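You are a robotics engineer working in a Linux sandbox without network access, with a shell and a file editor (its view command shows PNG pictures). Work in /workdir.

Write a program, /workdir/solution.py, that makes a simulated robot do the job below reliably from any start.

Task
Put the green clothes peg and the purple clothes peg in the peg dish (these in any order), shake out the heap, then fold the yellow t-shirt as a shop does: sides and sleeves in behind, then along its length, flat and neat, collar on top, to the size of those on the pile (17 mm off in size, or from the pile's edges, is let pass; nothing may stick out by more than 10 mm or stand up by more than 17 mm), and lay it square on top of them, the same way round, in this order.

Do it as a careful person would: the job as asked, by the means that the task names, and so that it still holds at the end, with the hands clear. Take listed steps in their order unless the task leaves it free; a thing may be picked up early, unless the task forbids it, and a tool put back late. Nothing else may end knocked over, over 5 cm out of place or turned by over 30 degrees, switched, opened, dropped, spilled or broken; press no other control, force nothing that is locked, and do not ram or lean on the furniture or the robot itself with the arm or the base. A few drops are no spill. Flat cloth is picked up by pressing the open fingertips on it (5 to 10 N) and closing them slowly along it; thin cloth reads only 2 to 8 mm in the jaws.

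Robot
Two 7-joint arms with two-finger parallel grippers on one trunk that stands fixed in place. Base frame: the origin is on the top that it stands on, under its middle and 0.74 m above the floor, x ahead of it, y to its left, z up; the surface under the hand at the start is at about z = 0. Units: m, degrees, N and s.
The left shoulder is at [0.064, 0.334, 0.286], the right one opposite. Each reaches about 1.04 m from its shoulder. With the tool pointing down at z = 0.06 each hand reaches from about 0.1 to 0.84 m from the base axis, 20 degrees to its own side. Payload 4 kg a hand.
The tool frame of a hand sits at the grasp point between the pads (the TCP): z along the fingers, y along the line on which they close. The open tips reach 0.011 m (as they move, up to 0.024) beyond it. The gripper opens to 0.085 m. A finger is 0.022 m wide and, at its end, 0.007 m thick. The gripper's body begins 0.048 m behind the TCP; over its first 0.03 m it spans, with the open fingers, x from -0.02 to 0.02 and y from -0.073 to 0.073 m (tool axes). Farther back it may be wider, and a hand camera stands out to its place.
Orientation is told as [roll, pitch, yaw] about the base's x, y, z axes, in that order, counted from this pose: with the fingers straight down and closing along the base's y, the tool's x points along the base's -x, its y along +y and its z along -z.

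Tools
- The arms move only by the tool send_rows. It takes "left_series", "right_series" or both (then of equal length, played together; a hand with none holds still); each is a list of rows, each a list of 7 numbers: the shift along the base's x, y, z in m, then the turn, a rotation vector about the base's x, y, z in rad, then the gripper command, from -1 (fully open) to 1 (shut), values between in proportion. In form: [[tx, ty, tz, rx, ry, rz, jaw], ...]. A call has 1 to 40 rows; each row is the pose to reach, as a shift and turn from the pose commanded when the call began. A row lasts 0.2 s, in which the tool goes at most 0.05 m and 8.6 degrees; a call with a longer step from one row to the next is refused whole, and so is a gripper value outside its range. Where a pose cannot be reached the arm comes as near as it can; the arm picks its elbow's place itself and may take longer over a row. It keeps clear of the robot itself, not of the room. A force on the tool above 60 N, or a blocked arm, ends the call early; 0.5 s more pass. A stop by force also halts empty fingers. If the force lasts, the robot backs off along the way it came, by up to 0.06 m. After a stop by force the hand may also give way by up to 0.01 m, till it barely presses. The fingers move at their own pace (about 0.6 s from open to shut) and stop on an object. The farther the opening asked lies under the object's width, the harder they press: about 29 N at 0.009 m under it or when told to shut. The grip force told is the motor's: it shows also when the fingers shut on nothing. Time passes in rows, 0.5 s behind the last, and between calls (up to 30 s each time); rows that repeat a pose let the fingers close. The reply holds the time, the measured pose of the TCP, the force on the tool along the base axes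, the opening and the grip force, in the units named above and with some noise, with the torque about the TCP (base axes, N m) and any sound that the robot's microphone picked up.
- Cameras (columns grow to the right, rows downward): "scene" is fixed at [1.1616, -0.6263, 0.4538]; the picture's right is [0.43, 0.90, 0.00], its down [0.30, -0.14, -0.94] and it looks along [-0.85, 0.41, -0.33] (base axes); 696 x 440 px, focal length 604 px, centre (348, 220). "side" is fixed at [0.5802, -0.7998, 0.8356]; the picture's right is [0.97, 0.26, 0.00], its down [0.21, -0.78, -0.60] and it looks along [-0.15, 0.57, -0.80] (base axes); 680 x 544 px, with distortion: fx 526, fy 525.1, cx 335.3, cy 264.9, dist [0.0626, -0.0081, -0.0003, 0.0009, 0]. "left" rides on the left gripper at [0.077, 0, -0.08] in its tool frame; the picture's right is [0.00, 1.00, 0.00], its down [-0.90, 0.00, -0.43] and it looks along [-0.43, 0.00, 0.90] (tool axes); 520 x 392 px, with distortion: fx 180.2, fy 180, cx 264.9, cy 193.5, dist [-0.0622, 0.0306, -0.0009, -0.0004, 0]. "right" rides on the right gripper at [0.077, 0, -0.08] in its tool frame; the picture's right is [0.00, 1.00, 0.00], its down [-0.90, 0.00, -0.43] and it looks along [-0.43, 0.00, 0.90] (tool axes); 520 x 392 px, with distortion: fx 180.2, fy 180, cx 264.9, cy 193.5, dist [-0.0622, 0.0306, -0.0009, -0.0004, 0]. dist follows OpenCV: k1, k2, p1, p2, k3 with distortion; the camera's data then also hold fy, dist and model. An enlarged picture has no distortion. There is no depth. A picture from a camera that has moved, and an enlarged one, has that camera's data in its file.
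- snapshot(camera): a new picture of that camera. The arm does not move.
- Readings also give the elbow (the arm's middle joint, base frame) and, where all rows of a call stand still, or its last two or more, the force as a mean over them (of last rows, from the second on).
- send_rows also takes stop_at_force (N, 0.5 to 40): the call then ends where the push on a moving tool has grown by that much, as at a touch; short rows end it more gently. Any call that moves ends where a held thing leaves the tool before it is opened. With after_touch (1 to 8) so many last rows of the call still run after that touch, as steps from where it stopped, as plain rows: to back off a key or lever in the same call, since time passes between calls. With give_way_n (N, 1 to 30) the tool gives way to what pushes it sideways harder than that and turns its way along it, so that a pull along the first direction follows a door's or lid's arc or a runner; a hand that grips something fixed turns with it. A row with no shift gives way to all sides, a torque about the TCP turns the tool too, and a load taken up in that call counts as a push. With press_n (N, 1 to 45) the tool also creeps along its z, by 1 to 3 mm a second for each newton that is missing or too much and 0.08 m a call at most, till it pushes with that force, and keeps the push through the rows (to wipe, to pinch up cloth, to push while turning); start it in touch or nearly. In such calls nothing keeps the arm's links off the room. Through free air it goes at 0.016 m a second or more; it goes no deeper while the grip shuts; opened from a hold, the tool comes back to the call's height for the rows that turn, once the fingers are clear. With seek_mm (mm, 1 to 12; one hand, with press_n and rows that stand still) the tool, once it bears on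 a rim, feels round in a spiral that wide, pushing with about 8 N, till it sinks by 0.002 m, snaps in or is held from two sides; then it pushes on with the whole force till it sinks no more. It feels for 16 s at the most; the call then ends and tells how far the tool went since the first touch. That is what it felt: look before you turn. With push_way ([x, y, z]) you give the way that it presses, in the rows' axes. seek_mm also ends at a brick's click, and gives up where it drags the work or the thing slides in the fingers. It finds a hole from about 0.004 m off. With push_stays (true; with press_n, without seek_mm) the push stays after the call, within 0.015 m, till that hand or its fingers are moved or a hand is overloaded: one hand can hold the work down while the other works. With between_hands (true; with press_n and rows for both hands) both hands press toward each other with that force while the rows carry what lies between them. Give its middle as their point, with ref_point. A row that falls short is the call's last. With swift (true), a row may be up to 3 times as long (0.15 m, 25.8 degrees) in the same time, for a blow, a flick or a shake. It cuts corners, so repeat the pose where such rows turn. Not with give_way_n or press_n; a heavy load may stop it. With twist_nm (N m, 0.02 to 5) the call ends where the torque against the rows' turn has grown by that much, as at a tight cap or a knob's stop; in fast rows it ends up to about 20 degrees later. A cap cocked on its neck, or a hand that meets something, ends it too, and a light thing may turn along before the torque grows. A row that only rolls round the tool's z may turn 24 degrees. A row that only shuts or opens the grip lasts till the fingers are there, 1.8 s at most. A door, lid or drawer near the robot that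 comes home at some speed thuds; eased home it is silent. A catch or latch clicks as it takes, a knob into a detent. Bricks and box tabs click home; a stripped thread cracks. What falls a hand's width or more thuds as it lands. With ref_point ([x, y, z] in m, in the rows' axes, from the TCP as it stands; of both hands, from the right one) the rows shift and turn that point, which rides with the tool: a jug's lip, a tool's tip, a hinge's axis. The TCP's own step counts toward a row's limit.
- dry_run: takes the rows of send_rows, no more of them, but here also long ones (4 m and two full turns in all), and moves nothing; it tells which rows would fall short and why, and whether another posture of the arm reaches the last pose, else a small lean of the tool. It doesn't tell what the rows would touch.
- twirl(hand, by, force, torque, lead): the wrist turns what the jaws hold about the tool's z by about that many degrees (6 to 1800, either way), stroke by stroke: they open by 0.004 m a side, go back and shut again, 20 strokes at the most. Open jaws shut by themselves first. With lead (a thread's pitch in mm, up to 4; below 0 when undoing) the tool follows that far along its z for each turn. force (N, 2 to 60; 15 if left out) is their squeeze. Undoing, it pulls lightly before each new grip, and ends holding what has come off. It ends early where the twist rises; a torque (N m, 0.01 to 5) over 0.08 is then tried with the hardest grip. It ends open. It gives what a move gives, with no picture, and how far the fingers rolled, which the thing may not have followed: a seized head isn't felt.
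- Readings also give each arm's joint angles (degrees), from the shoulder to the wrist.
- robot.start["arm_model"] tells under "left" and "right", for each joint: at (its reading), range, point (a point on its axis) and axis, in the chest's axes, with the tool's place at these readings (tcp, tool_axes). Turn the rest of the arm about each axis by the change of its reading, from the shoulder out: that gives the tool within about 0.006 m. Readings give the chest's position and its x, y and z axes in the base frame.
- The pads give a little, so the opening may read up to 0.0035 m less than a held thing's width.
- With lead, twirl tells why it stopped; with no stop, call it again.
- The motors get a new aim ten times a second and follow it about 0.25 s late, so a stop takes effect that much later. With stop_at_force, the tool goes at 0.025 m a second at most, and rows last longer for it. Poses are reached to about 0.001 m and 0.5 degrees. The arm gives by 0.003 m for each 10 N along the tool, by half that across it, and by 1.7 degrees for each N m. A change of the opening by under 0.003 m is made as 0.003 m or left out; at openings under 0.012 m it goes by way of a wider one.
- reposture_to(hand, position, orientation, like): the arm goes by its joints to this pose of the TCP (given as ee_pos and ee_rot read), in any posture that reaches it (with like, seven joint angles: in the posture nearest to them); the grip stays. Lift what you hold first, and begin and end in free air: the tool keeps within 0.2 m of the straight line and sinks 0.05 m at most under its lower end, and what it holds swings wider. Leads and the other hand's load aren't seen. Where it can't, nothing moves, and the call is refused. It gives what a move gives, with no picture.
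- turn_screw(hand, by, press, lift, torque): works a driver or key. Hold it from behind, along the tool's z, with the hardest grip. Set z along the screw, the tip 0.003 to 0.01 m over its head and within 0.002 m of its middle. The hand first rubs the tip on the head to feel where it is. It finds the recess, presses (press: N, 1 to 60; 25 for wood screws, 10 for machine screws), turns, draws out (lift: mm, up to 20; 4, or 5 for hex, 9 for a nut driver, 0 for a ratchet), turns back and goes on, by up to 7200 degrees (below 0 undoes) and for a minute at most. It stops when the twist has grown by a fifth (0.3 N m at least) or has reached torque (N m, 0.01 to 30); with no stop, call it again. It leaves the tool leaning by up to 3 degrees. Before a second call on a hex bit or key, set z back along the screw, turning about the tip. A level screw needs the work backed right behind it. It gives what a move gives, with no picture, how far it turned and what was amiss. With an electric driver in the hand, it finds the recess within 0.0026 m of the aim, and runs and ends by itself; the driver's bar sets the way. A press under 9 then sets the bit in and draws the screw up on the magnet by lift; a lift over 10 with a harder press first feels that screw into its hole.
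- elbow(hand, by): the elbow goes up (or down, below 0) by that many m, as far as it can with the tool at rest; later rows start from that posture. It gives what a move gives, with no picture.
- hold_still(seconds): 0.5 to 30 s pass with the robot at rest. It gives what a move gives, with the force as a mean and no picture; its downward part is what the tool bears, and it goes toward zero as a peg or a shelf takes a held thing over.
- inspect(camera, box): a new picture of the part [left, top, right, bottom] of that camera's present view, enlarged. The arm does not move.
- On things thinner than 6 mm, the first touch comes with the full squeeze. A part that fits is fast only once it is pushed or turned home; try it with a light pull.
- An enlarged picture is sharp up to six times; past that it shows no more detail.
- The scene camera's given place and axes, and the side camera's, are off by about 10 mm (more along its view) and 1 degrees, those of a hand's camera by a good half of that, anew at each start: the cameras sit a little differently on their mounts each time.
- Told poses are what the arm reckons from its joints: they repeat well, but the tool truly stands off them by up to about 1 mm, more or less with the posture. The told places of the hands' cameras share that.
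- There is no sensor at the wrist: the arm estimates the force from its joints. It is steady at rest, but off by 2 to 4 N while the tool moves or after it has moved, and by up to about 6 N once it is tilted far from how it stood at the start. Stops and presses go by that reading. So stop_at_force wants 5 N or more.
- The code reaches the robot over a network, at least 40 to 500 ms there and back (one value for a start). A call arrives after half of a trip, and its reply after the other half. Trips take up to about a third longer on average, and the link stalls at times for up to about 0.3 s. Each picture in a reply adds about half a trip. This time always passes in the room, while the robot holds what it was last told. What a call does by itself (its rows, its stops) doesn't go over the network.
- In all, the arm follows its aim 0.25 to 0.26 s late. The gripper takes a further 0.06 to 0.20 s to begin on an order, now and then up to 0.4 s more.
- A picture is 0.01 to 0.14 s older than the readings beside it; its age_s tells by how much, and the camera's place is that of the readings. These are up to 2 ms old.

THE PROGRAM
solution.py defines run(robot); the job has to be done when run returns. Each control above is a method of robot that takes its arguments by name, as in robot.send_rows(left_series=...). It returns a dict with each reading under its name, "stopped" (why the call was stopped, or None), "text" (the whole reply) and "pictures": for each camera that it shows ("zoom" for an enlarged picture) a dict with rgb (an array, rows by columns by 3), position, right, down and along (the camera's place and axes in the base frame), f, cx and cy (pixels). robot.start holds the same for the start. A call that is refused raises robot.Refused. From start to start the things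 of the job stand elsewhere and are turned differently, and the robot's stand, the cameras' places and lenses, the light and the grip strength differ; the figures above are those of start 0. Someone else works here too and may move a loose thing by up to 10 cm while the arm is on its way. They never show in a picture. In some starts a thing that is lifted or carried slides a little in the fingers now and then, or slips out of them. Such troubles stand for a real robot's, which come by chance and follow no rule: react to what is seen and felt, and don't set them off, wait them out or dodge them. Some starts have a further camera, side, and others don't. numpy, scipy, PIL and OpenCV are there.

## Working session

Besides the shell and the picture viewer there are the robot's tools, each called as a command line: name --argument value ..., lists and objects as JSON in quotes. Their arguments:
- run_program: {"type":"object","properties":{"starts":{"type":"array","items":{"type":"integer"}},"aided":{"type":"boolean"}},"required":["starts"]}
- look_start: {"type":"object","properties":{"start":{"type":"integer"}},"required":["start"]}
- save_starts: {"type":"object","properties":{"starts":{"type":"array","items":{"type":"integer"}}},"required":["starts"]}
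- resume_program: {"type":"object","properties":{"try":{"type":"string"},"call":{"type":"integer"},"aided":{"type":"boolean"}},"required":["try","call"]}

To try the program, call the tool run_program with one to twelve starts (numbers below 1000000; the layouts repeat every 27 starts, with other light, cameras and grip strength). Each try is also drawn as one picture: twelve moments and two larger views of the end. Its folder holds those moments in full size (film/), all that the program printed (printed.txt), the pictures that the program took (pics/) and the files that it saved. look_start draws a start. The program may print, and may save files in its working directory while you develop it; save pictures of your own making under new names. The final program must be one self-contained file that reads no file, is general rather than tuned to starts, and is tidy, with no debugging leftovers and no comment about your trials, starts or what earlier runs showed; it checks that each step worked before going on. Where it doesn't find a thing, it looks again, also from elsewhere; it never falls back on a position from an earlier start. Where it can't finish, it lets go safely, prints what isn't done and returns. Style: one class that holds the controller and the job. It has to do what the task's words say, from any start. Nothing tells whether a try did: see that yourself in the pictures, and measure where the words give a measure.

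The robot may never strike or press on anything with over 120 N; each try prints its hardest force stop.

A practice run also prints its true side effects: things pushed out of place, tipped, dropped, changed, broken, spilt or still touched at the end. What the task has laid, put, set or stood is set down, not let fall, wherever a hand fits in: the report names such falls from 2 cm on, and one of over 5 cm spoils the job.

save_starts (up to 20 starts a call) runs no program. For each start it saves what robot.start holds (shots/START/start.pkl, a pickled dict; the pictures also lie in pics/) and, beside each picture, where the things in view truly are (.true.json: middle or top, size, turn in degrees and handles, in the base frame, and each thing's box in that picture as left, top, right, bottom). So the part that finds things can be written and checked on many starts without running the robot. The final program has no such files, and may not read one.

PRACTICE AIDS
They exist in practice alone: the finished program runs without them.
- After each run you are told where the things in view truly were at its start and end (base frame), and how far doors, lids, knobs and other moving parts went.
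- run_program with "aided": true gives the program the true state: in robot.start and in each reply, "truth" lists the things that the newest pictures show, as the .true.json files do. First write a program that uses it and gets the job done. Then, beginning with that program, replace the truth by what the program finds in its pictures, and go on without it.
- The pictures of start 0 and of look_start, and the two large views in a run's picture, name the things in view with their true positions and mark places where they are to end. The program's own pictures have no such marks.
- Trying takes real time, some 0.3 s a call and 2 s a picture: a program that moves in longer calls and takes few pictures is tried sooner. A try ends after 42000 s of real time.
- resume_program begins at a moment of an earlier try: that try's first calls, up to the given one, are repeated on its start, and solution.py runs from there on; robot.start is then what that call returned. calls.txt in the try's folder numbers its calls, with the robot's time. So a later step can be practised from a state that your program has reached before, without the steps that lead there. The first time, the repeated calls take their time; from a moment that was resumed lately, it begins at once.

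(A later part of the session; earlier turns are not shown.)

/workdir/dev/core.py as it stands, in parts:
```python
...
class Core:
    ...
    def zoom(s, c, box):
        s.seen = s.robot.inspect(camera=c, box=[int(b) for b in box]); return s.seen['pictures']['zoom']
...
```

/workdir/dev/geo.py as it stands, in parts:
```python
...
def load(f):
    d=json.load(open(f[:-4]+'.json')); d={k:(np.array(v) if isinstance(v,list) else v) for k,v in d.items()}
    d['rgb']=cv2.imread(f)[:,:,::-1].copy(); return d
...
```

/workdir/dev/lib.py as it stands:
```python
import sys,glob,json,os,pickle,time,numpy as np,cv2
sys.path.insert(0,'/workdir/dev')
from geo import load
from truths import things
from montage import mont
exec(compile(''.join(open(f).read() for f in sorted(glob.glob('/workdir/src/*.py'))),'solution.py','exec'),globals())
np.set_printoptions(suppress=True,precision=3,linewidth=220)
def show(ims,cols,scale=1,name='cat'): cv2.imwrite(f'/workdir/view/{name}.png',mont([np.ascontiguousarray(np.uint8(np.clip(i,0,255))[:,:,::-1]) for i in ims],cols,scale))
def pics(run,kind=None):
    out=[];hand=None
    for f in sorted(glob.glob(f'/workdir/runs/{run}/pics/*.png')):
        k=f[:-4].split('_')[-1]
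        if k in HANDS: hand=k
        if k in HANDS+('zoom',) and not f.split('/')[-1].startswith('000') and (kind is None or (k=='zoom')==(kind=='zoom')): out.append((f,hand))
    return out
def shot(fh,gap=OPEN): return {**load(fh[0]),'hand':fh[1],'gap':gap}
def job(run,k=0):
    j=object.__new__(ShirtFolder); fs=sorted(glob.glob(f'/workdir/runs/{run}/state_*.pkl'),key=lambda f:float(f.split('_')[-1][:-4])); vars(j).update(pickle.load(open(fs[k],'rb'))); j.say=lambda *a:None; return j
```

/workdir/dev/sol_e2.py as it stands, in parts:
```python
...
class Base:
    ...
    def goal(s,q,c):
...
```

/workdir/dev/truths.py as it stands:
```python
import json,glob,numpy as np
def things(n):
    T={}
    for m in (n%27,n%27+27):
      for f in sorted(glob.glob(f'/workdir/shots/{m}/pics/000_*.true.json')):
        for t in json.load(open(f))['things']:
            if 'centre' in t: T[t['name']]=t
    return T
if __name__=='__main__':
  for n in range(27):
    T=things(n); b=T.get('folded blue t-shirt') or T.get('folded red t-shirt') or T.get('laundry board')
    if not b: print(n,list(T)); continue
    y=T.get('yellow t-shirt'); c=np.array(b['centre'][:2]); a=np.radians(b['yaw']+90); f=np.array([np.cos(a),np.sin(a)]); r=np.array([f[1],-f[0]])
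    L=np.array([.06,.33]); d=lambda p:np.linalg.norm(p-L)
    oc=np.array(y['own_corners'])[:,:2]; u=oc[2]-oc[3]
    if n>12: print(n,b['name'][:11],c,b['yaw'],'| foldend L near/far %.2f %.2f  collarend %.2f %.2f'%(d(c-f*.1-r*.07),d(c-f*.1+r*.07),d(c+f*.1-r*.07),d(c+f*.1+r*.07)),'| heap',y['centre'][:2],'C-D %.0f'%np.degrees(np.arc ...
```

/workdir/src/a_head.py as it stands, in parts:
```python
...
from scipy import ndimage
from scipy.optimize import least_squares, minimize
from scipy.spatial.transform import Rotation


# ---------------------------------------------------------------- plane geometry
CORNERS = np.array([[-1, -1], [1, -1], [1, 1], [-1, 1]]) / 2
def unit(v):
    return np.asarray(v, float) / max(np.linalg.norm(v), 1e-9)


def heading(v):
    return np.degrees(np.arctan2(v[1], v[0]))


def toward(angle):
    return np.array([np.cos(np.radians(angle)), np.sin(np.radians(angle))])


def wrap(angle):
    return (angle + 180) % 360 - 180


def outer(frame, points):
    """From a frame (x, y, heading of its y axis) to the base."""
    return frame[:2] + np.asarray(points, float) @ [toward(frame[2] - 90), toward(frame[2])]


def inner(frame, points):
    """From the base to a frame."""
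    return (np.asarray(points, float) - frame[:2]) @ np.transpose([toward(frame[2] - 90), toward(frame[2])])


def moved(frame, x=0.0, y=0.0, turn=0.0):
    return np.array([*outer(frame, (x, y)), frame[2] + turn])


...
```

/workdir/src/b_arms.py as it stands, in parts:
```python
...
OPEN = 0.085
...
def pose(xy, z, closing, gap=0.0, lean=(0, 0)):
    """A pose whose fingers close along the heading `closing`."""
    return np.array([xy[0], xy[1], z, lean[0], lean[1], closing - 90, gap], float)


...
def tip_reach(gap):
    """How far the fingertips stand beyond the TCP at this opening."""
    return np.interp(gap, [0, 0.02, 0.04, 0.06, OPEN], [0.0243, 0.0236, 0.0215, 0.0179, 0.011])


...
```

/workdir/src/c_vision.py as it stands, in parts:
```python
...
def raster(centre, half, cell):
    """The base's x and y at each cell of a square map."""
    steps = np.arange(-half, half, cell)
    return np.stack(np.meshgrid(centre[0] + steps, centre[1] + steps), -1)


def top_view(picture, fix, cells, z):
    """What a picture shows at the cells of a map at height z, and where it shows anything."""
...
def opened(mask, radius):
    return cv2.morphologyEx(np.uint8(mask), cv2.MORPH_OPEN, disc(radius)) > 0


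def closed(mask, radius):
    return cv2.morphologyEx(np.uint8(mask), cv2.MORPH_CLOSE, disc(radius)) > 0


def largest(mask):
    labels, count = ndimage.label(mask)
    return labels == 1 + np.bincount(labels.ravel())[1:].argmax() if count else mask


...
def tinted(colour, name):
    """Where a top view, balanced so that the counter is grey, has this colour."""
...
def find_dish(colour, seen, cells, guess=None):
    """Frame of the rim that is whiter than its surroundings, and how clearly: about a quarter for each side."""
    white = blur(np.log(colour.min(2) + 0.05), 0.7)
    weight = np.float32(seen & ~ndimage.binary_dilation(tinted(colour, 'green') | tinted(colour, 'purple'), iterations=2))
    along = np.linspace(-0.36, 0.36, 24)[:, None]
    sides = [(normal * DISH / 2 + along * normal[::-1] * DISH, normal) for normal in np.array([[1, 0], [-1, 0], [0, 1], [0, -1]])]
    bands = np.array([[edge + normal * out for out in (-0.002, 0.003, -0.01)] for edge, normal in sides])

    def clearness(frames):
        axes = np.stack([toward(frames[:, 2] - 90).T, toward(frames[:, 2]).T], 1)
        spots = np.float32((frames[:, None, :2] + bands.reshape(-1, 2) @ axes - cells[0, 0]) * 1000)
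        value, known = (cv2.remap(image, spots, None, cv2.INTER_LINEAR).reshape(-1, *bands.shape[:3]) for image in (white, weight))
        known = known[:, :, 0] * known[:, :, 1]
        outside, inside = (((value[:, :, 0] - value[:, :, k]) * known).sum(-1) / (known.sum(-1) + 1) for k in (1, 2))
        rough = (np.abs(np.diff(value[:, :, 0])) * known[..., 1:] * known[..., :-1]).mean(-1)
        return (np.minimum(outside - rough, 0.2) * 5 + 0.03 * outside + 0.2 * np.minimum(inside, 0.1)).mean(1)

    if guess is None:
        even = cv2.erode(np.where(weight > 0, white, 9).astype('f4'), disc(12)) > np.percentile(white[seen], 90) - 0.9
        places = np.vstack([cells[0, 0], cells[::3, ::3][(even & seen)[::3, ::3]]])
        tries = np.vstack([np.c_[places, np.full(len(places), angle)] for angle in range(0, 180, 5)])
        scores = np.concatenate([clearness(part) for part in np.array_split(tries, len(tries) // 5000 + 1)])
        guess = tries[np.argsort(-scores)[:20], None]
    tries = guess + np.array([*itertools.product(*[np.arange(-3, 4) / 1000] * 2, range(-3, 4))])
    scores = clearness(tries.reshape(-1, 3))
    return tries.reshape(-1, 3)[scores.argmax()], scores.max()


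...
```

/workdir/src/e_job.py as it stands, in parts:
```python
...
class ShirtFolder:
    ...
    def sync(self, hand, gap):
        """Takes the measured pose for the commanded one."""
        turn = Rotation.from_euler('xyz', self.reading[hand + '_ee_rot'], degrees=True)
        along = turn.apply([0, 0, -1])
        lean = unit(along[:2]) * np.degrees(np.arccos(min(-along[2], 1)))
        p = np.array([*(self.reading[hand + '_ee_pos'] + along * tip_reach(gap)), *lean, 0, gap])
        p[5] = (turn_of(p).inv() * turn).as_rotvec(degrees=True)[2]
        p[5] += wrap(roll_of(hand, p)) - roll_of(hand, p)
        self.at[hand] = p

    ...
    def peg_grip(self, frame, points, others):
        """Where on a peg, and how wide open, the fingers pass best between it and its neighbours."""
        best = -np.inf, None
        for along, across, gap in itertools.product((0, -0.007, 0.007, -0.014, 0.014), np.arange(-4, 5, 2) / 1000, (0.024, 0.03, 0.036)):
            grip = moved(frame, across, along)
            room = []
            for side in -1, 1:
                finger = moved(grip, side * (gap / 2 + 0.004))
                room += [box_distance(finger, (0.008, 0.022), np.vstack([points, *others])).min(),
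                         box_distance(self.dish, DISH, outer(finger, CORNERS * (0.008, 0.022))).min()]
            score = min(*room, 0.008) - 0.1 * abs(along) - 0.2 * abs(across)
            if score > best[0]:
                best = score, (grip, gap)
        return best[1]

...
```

View /workdir/view/cat.png

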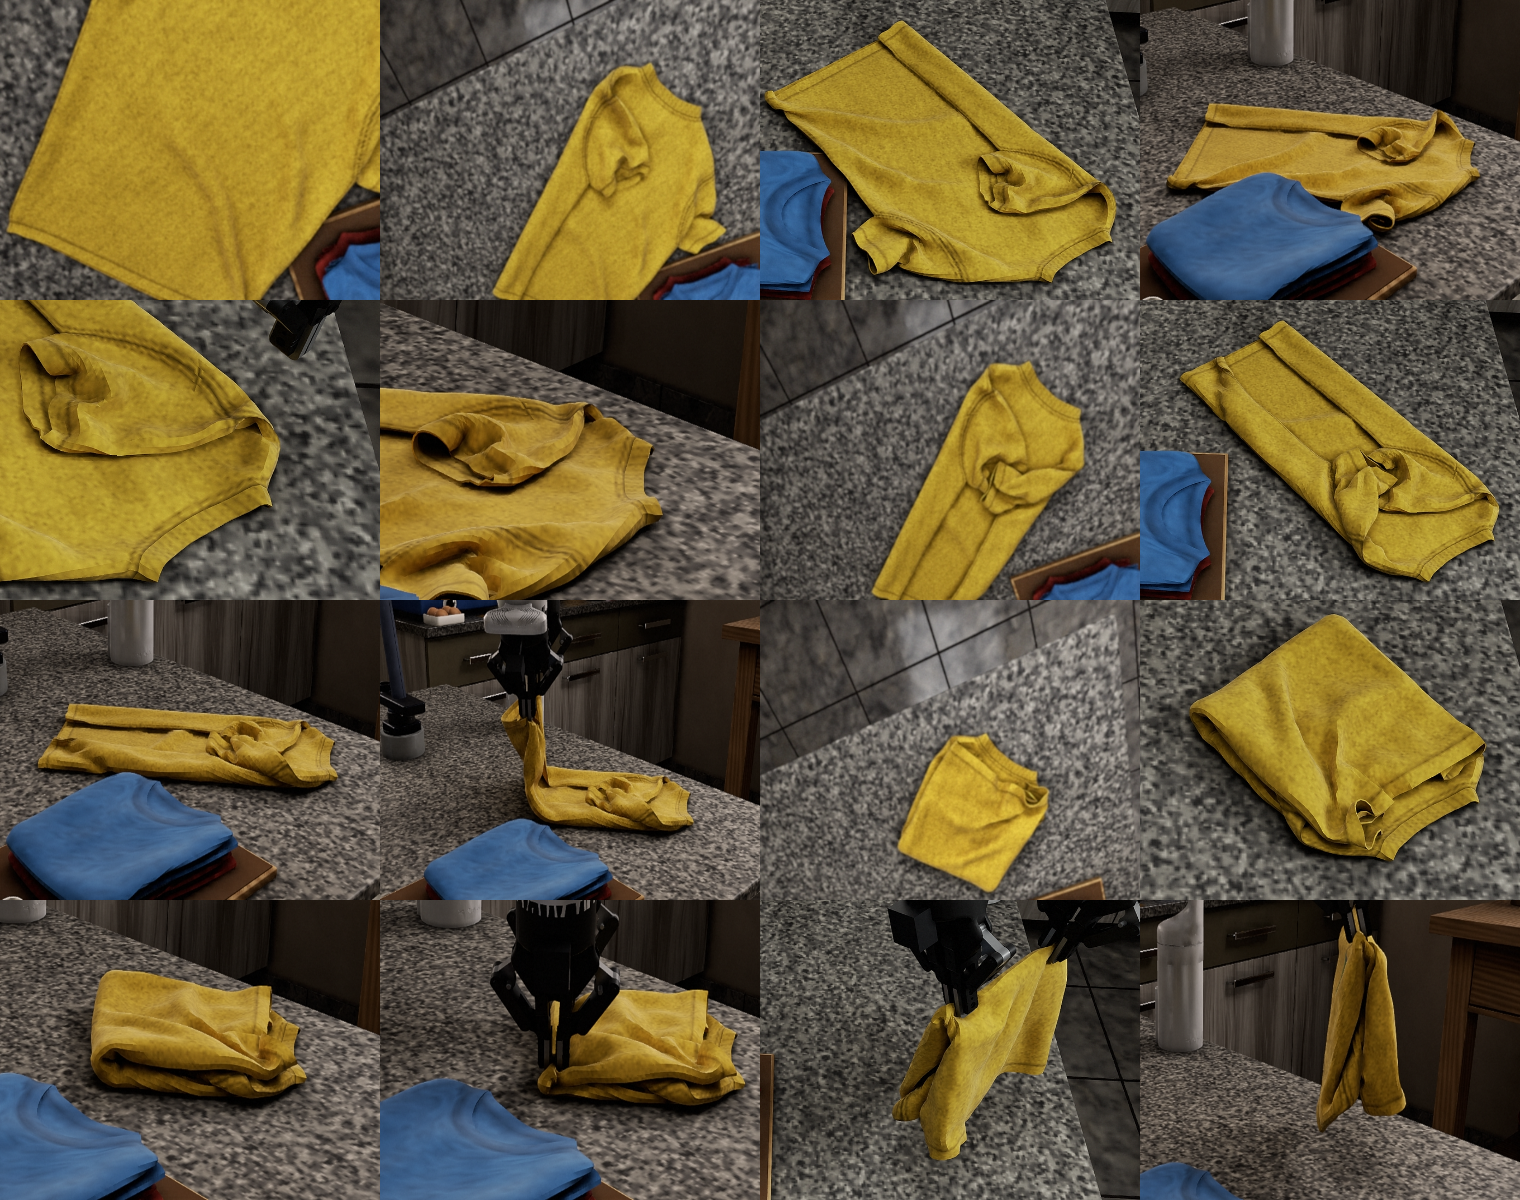

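```bash
cd /workdir; cat > src/d_things.py <<'E'

# ---------------------------------------------------------------- the things

BOARD_TOP, PILE_TOP, DISH_FLOOR, DISH_RIM = 0.012, 0.054, 0.004, 0.030
BOARD, PILE, DISH = (0.24, 0.36), (0.189, 0.229), (0.08, 0.11)
PEGS = ('green', 'purple')
FEET = np.array([[0, 0], [0.06, 0.33], [0.06, -0.33]])      # where the robot stands on the counter


def mirrored(half):
    return np.vstack([half, np.array(half)[::-1] * [-1, 1]])


def along(polygon, step):
    """Points about `step` apart along a line of points."""
    run = np.r_[0, np.cumsum(np.linalg.norm(np.diff(polygon, axis=0), axis=1))]
    return np.transpose([np.interp(np.arange(0, run[-1], step), run, values) for values in np.transpose(polygon)])


# The shirt lying flat, from the middle of its hem, and as it lies when it has been drawn out by its cuffs.
SHIRT = mirrored([(0, 0), (0.155, 0), (0.16, 0.255), (0.20, 0.255), (0.245, 0.325), (0.135, 0.40), (0.05, 0.44), (0, 0.43)])
DRAPED = mirrored([(0, -0.01), (0.23, -0.01), (0.23, 0.06), (0.17, 0.09), (0.17, 0.32), (0, 0.32)])
HEM, LENGTH = 0.31, 0.44
INSET = 0.024       # how much cloth a pinch gathers from an edge


# ---------------------------------------------------------------- the shirt's outline


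def outline_of(mask, cells):
    """Points 2 mm apart round a patch, anticlockwise."""
    contour = max(cv2.findContours(np.uint8(mask), cv2.RETR_EXTERNAL, cv2.CHAIN_APPROX_NONE)[0], key=len)[:, 0]
    points = along(ndimage.gaussian_filter1d(cells[contour[:, 1], contour[:, 0]], 1.5, axis=0, mode='wrap'), 0.002)
    return points if cv2.contourArea(np.float32(points), True) > 0 else points[::-1]


def depth_in(polygon, points):
    """How far points lie inside a polygon; below 0 outside."""
    polygon = np.float32(polygon * 1000)
    return np.array([cv2.pointPolygonTest(polygon, (x * 1000, y * 1000), True) for x, y in points]) / 1000


def corners_of(outline, reach=16):
    """Indices of an outline's convex corners, and its inner angle everywhere."""
    angle = (heading((np.roll(outline, reach, 0) - outline).T) - heading((np.roll(outline, -reach, 0) - outline).T)) % 360
    return np.flatnonzero((angle == ndimage.minimum_filter1d(angle, 2 * reach + 1, mode='wrap')) & (angle < 140)), angle


def seam_strength(edge, colour, cells):
    """How clearly a dark line of stitches runs a finger's width inside a stretch of outline."""
    inward = toward(heading((edge[10:] - edge[:-10]).T) + 90).T
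    spots = edge[5:-5, None] + inward[:, None] * np.arange(0.003, 0.028, 0.001)[:, None]
    shade = cv2.remap(np.float32(np.log(colour[..., :2].mean(2) + 0.05)), np.float32((spots - cells[0, 0]) * 1000), None, cv2.INTER_LINEAR)
    shade = ndimage.uniform_filter1d(shade, 15, axis=0)
    return np.median((np.minimum(shade[:, :-8], shade[:, 8:]) - shade[:, 4:-4]).max(1))


def find_hem(outline, colour, cells):
    """The stretch of outline between two corners that is as long, straight and stitched as the hem, or None."""
    corners, angle = corners_of(outline)
    best = 2.5, None
    for i, j in itertools.permutations(corners, 2):
        edge = np.roll(outline, -i, 0)[:(j - i) % len(outline) + 1]
        length, span = 0.002 * len(edge), np.linalg.norm(edge[-1] - edge[0])
        if span > 0.18 and length < HEM + 0.07:
            cost = (abs(length - HEM) / 0.05 + (length - span) / 0.05 + (abs(angle[i] - 90) + abs(angle[j] - 90)) / 80
                    + 2 - min(seam_strength(edge, colour, cells) / 0.03, 2))
            DEBUG.append((round(cost, 2), round(length, 3), round(span, 3), int(angle[i]), int(angle[j]), round(float(seam_strength(edge, colour, cells)), 3)))  # DEV
            best = min(best, (cost, edge), key=lambda found: found[0])
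    return best[1]


def fit_shirt(outline, hem):
    """The frame in which the flat shirt's body fits an outline best."""
    start = np.array([*(hem[0] + hem[-1]) / 2, heading(hem[-1] - hem[0]) + 90])
    body = along(SHIRT, 0.015)
    body = body[np.abs(body[:, 0]) < 0.165]
    fit = least_squares(lambda v: depth_in(outline, outer(moved(start, v[0], v[1], v[2] * 300), body)), np.zeros(3) + 0.001,
                        loss='soft_l1', f_scale=0.004, diff_step=0.1)
    return moved(start, fit.x[0], fit.x[1], fit.x[2] * 300)


def edge_grip(outline, point, inward, inset=INSET):
    """The frame `inset` inside the outline's edge, on the line through a point; its y axis points into the cloth."""
    frame = np.array([*point[:2], inward])
    x, y = inner(frame, outline).T
    near = (np.abs(x) < 0.004) & (np.abs(y) < 0.05)
    return moved(frame, 0, (y[near].min() if near.any() else 0) + inset)


def hem_grips(outline, hem):
    """Grips on the hem's left and right corner, as seen looking into the cloth."""
    return [edge_grip(outline, hem[k], heading(b - a) + 90) for k, a, b in ((7, hem[4], hem[30]), (-8, hem[-31], hem[-5]))]


def tip_grips(outline, rank):
    """Grips on two corners of the outline that lie far apart, the one farther from the robot first."""
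    corners = outline[corners_of(outline, 8)[0]]
    pairs = sorted(itertools.combinations(corners if len(corners) > 1 else outline[::20], 2), key=lambda ab: -np.linalg.norm(ab[0] - ab[1]))
    a, b = sorted(pairs[rank % len(pairs)], key=lambda point: -np.linalg.norm(point))
    grips = []
    for tip, other in (a, b), (b, a):
        close = outline[np.linalg.norm(outline - tip, axis=1) < 0.03]
        grips.append(edge_grip(outline, close.mean(0), heading(other - tip), INSET + 0.004))
    return grips


# ---------------------------------------------------------------- ways of the fingertips with cloth


def pair_track(grips, middle, turn, span, z):
    """Poses for two hands that took these grips, with the line between them turned, moved and `span` long."""
    line = toward(heading(grips[1][:2] - grips[0][:2]) + turn)
    return [pose(middle + line * side * span / 2, z, grip[2] + turn) for side, grip in zip((-1, 1), grips)]


def lay_tracks(grips, site, span, drop, height):
    """Lifts cloth by two grips and draws it out down the y axis of a site, the first grip on the left."""
    middle, gap = (grips[0][:2] + grips[1][:2]) / 2, np.linalg.norm(grips[1][:2] - grips[0][:2])
    turn = wrap(site[2] - 90 - heading(grips[1][:2] - grips[0][:2]))
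    top = outer(site, (0, drop + 0.04))
    steps = [(middle + (top - middle) * k, turn * k, gap, z) for k, z in ((0, 0), (0.1, 0.5 * height), (0.5, height), (1, height))]
    steps += [(outer(site, (0, y)), turn, span, z)
              for y, z in ((drop + 0.04, height), (drop + 0.04, drop + 0.03), (0.6 * drop, 0.57 * drop), (0.04, 0.025), (0, 0.005))]
    return list(zip(*[pair_track(grips, *step) for step in steps]))


def fold_track(grip, reach, z, rise=0.75):
    """Carries a grip over in an arc to where it lands, `reach` along its y axis and at height z."""
    return [pose(outer(grip, (0, reach * k)), z * k + rise * reach / 2 * up, grip[2], 0, -toward(grip[2]) * lean)
            for k, up, lean in ((0, 0, 0), (0.17, 0.72, 0), (0.5, 1, 0), (0.85, 0.62, 10), (1, 0, 15))]


def side_tracks(shirt, grips, line):
    """Folds a side in on a line (x in the shirt's frame) by its hem corner and its cuff."""
    return [fold_track(grip, 2 * abs(inner(shirt, grip[:2])[0] - line), 0.009) for grip in grips]


def drag_track(grip, goal, run_in, trail=0.13):
    """Pulls a folded shirt by a grip at its front like a trailer, so that it comes straight onto the pile at the end."""
    start, stage = outer(grip, (0, trail)), outer(goal, (0, run_in + trail))
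    first = wrap(heading(start - stage) - grip[2])
    second = wrap(goal[2] - grip[2] - first)
    track = [pose(grip, 0, grip[2])]
    for pivot, angle, turn in (start, grip[2], first), (stage, grip[2] + first, second):
        for now in np.linspace(angle, angle + turn, 2 + int(abs(turn) / 30)):
            track.append(pose(pivot - trail * toward(now), 0.06, now))
    return track + [pose(outer(goal, (0, y)), PILE_TOP + z, track[-1][5] + 90) for y, z in ((0.22, 0.05), (0.06, 0.04), (0, 0.008))]
E
python3 - <<'E'
import re
s=open('/workdir/src/a_head.py').read()
s=s.replace("from scipy.optimize import least_squares, minimize","from scipy.optimize import least_squares").replace("from scipy.spatial.transform import Rotation\n","from scipy.spatial.transform import Rotation\nDEBUG = []  # DEV\n")
open('/workdir/src/a_head.py','w').write(s)
s=open('/workdir/src/c_vision.py').read()
s=s.replace("""    along = np.linspace(-0.36, 0.36, 24)[:, None]
    sides = [(normal * DISH / 2 + along * normal""","""    spread = np.linspace(-0.36, 0.36, 24)[:, None]
    sides = [(normal * DISH / 2 + spread * normal""")
open('/workdir/src/c_vision.py','w').write(s)
s=open('/workdir/src/e_job.py').read()
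s=s.replace("for along, across, gap in","for lengthwise, across, gap in").replace("moved(frame, across, along)","moved(frame, across, lengthwise)").replace("0.1 * abs(along)","0.1 * abs(lengthwise)")
s=s.replace("""        along = turn.apply([0, 0, -1])
        lean = unit(along[:2]) * np.degrees(np.arccos(min(-along[2], 1)))
        p = np.array([*(self.reading[hand + '_ee_pos'] + along * tip_reach(gap)), *lean, 0, gap])""","""        fingers = turn.apply([0, 0, -1])
        lean = unit(fingers[:2]) * np.degrees(np.arccos(min(-fingers[2], 1)))
        p = np.array([*(self.reading[hand + '_ee_pos'] + fingers * tip_reach(gap)), *lean, 0, gap])""")
open('/workdir/src/e_job.py','w').write(s)
E
cat > /tmp/v2.py <<'E'
import sys; sys.path.insert(0,'/workdir/dev')
from lib import *
ims=[]
def do(s,c,half,grey=None):
    cells=raster(c,half,0.001); colour,seen=top_view(s,np.zeros(6),cells,0.005)
    if grey is None:
        k=colour[seen]; k=k[k[:,2]>0.5*k[:,0]]; grey=np.median(k,0)
    colour=colour/grey
    m=ndimage.binary_fill_holes(largest(closed(opened(tinted(colour,'yellow'),2),4)))
    o=outline_of(m,cells); DEBUG.clear(); hem=find_hem(o,colour,cells); print(sorted(DEBUG)[:3])
    im=np.ascontiguousarray(np.uint8(np.clip(colour*110,0,255))); px=lambda P:np.int32((np.array(P)[...,:2]-cells[0,0])*1000)
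    for k in corners_of(o)[0]: cv2.circle(im,px(o[k]),4,(255,0,0),-1)
    if hem is not None:
        F=fit_shirt(o,hem); cv2.polylines(im,[px(outer(F,SHIRT))],True,(0,255,255),1); g=hem_grips(o,hem)
    else: g=tip_grips(o,0)
    for G in g: cv2.polylines(im,[px(outer(G,CORNERS*(.022,.034)-[0,.017]))],True,(255,0,255),2)
    ims.append(cv2.resize(im[::-1],(500,500)))
for n in (10,37,91,118,64,145):
    f=sorted(glob.glob(f'runs/006_start{n}/pics/*zoom.png'))
    do({**load(f[0]),'gap':OPEN},(.44,.12),.3); do({**load(f[1]),'gap':OPEN},(.42,.15),.3)
show(ims,4,0.8)
E
python3 /tmp/v2.py
```

```text
[(np.float64(1.14), 0.306, np.float64(0.293), 124, 108, 0.056), (np.float64(3.75), 0.288, np.float64(0.243), 120, 105, 0.005), (np.float64(3.94), 0.27, np.float64(0.242), 118, 119, 0.004)]
[(np.float64(2.94), 0.288, np.float64(0.267), 134, 100, 0.018), (np.float64(2.96), 0.35, np.float64(0.33), 100, 123, 0.024), (np.float64(3.05), 0.302, np.float64(0.27), 126, 124, 0.019)]
[(np.float64(0.94), 0.296, np.float64(0.281), 82, 110, 0.114), (np.float64(2.72), 0.308, np.float64(0.269), 83, 82, 0.009), (np.float64(3.3), 0.306, np.float64(0.254), 121, 83, 0.009)]
[(np.float64(3.03), 0.264, np.float64(0.23), 98, 100, 0.024), (np.float64(3.18), 0.308, np.float64(0.272), 121, 129, 0.014), (np.float64(3.33), 0.332, np.float64(0.309), 100, 125, 0.004)]
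[(np.float64(0.89), 0.294, np.float64(0.28), 92, 110, 0.101), (np.float64(2.82), 0.316, np.float64(0.267), 83, 92, 0.012), (np.float64(3.84), 0.296, np.float64(0.251), 112, 132, 0.005)]
[(np.float64(2.59), 0.308, np.float64(0.272), 117, 104, 0.021), (np.float64(2.72), 0.34, np.float64(0.323), 104, 132, 0.028), (np.float64(2.91), 0.32, np.float64(0.296), 93, 128, 0.009)]
[(np.float64(2.88), 0.286, np.float64(0.266), 103, 108, 0.012), (np.float64(3.25), 0.272, np.float64(0.224), 83, 119, 0.027), (np.float64(3.46), 0.322, np.float64(0.27), 119, 103, 0.011)]
[(np.float64(2.8), 0.324, np.float64(0.308), 102, 111, 0.007), (np.float64(3.23), 0.282, np.float64(0.251), 111, 98, 0.01), (np.float64(3.29), 0.296, np.float64(0.279), 98, 136, 0.0)]
[(np.float64(1.12), 0.294, np.float64(0.285), 116, 113, 0.089), (np.float64(3.82), 0.302, np.float64(0.246), 124, 77, 0.002), (np.float64(3.93), 0.268, np.float64(0.228), 77, 116, 0.006)]
[(np.float64(1.29), 0.33, np.float64(0.303), 108, 95, 0.058), (np.float64(2.8), 0.308, np.float64(0.265), 98, 108, 0.013), (np.float64(3.96), 0.246, np.float64(0.22), 112, 108, 0.01)]
[(np.float64(0.88), 0.296, np.float64(0.286), 108, 103, 0.153), (np.float64(2.73), 0.308, np.float64(0.262), 89, 108, 0.014), (np.float64(3.17), 0.308, np.float64(0.252), 115, 89, 0.009)]
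[(np.float64(3.97), 0.354, np.float64(0.342), 40, 118, 0.004), (np.float64(4.04), 0.298, np.float64(0.205), 118, 125, 0.026), (np.float64(4.08), 0.268, np.float64(0.21), 124, 109, 0.018)]
```

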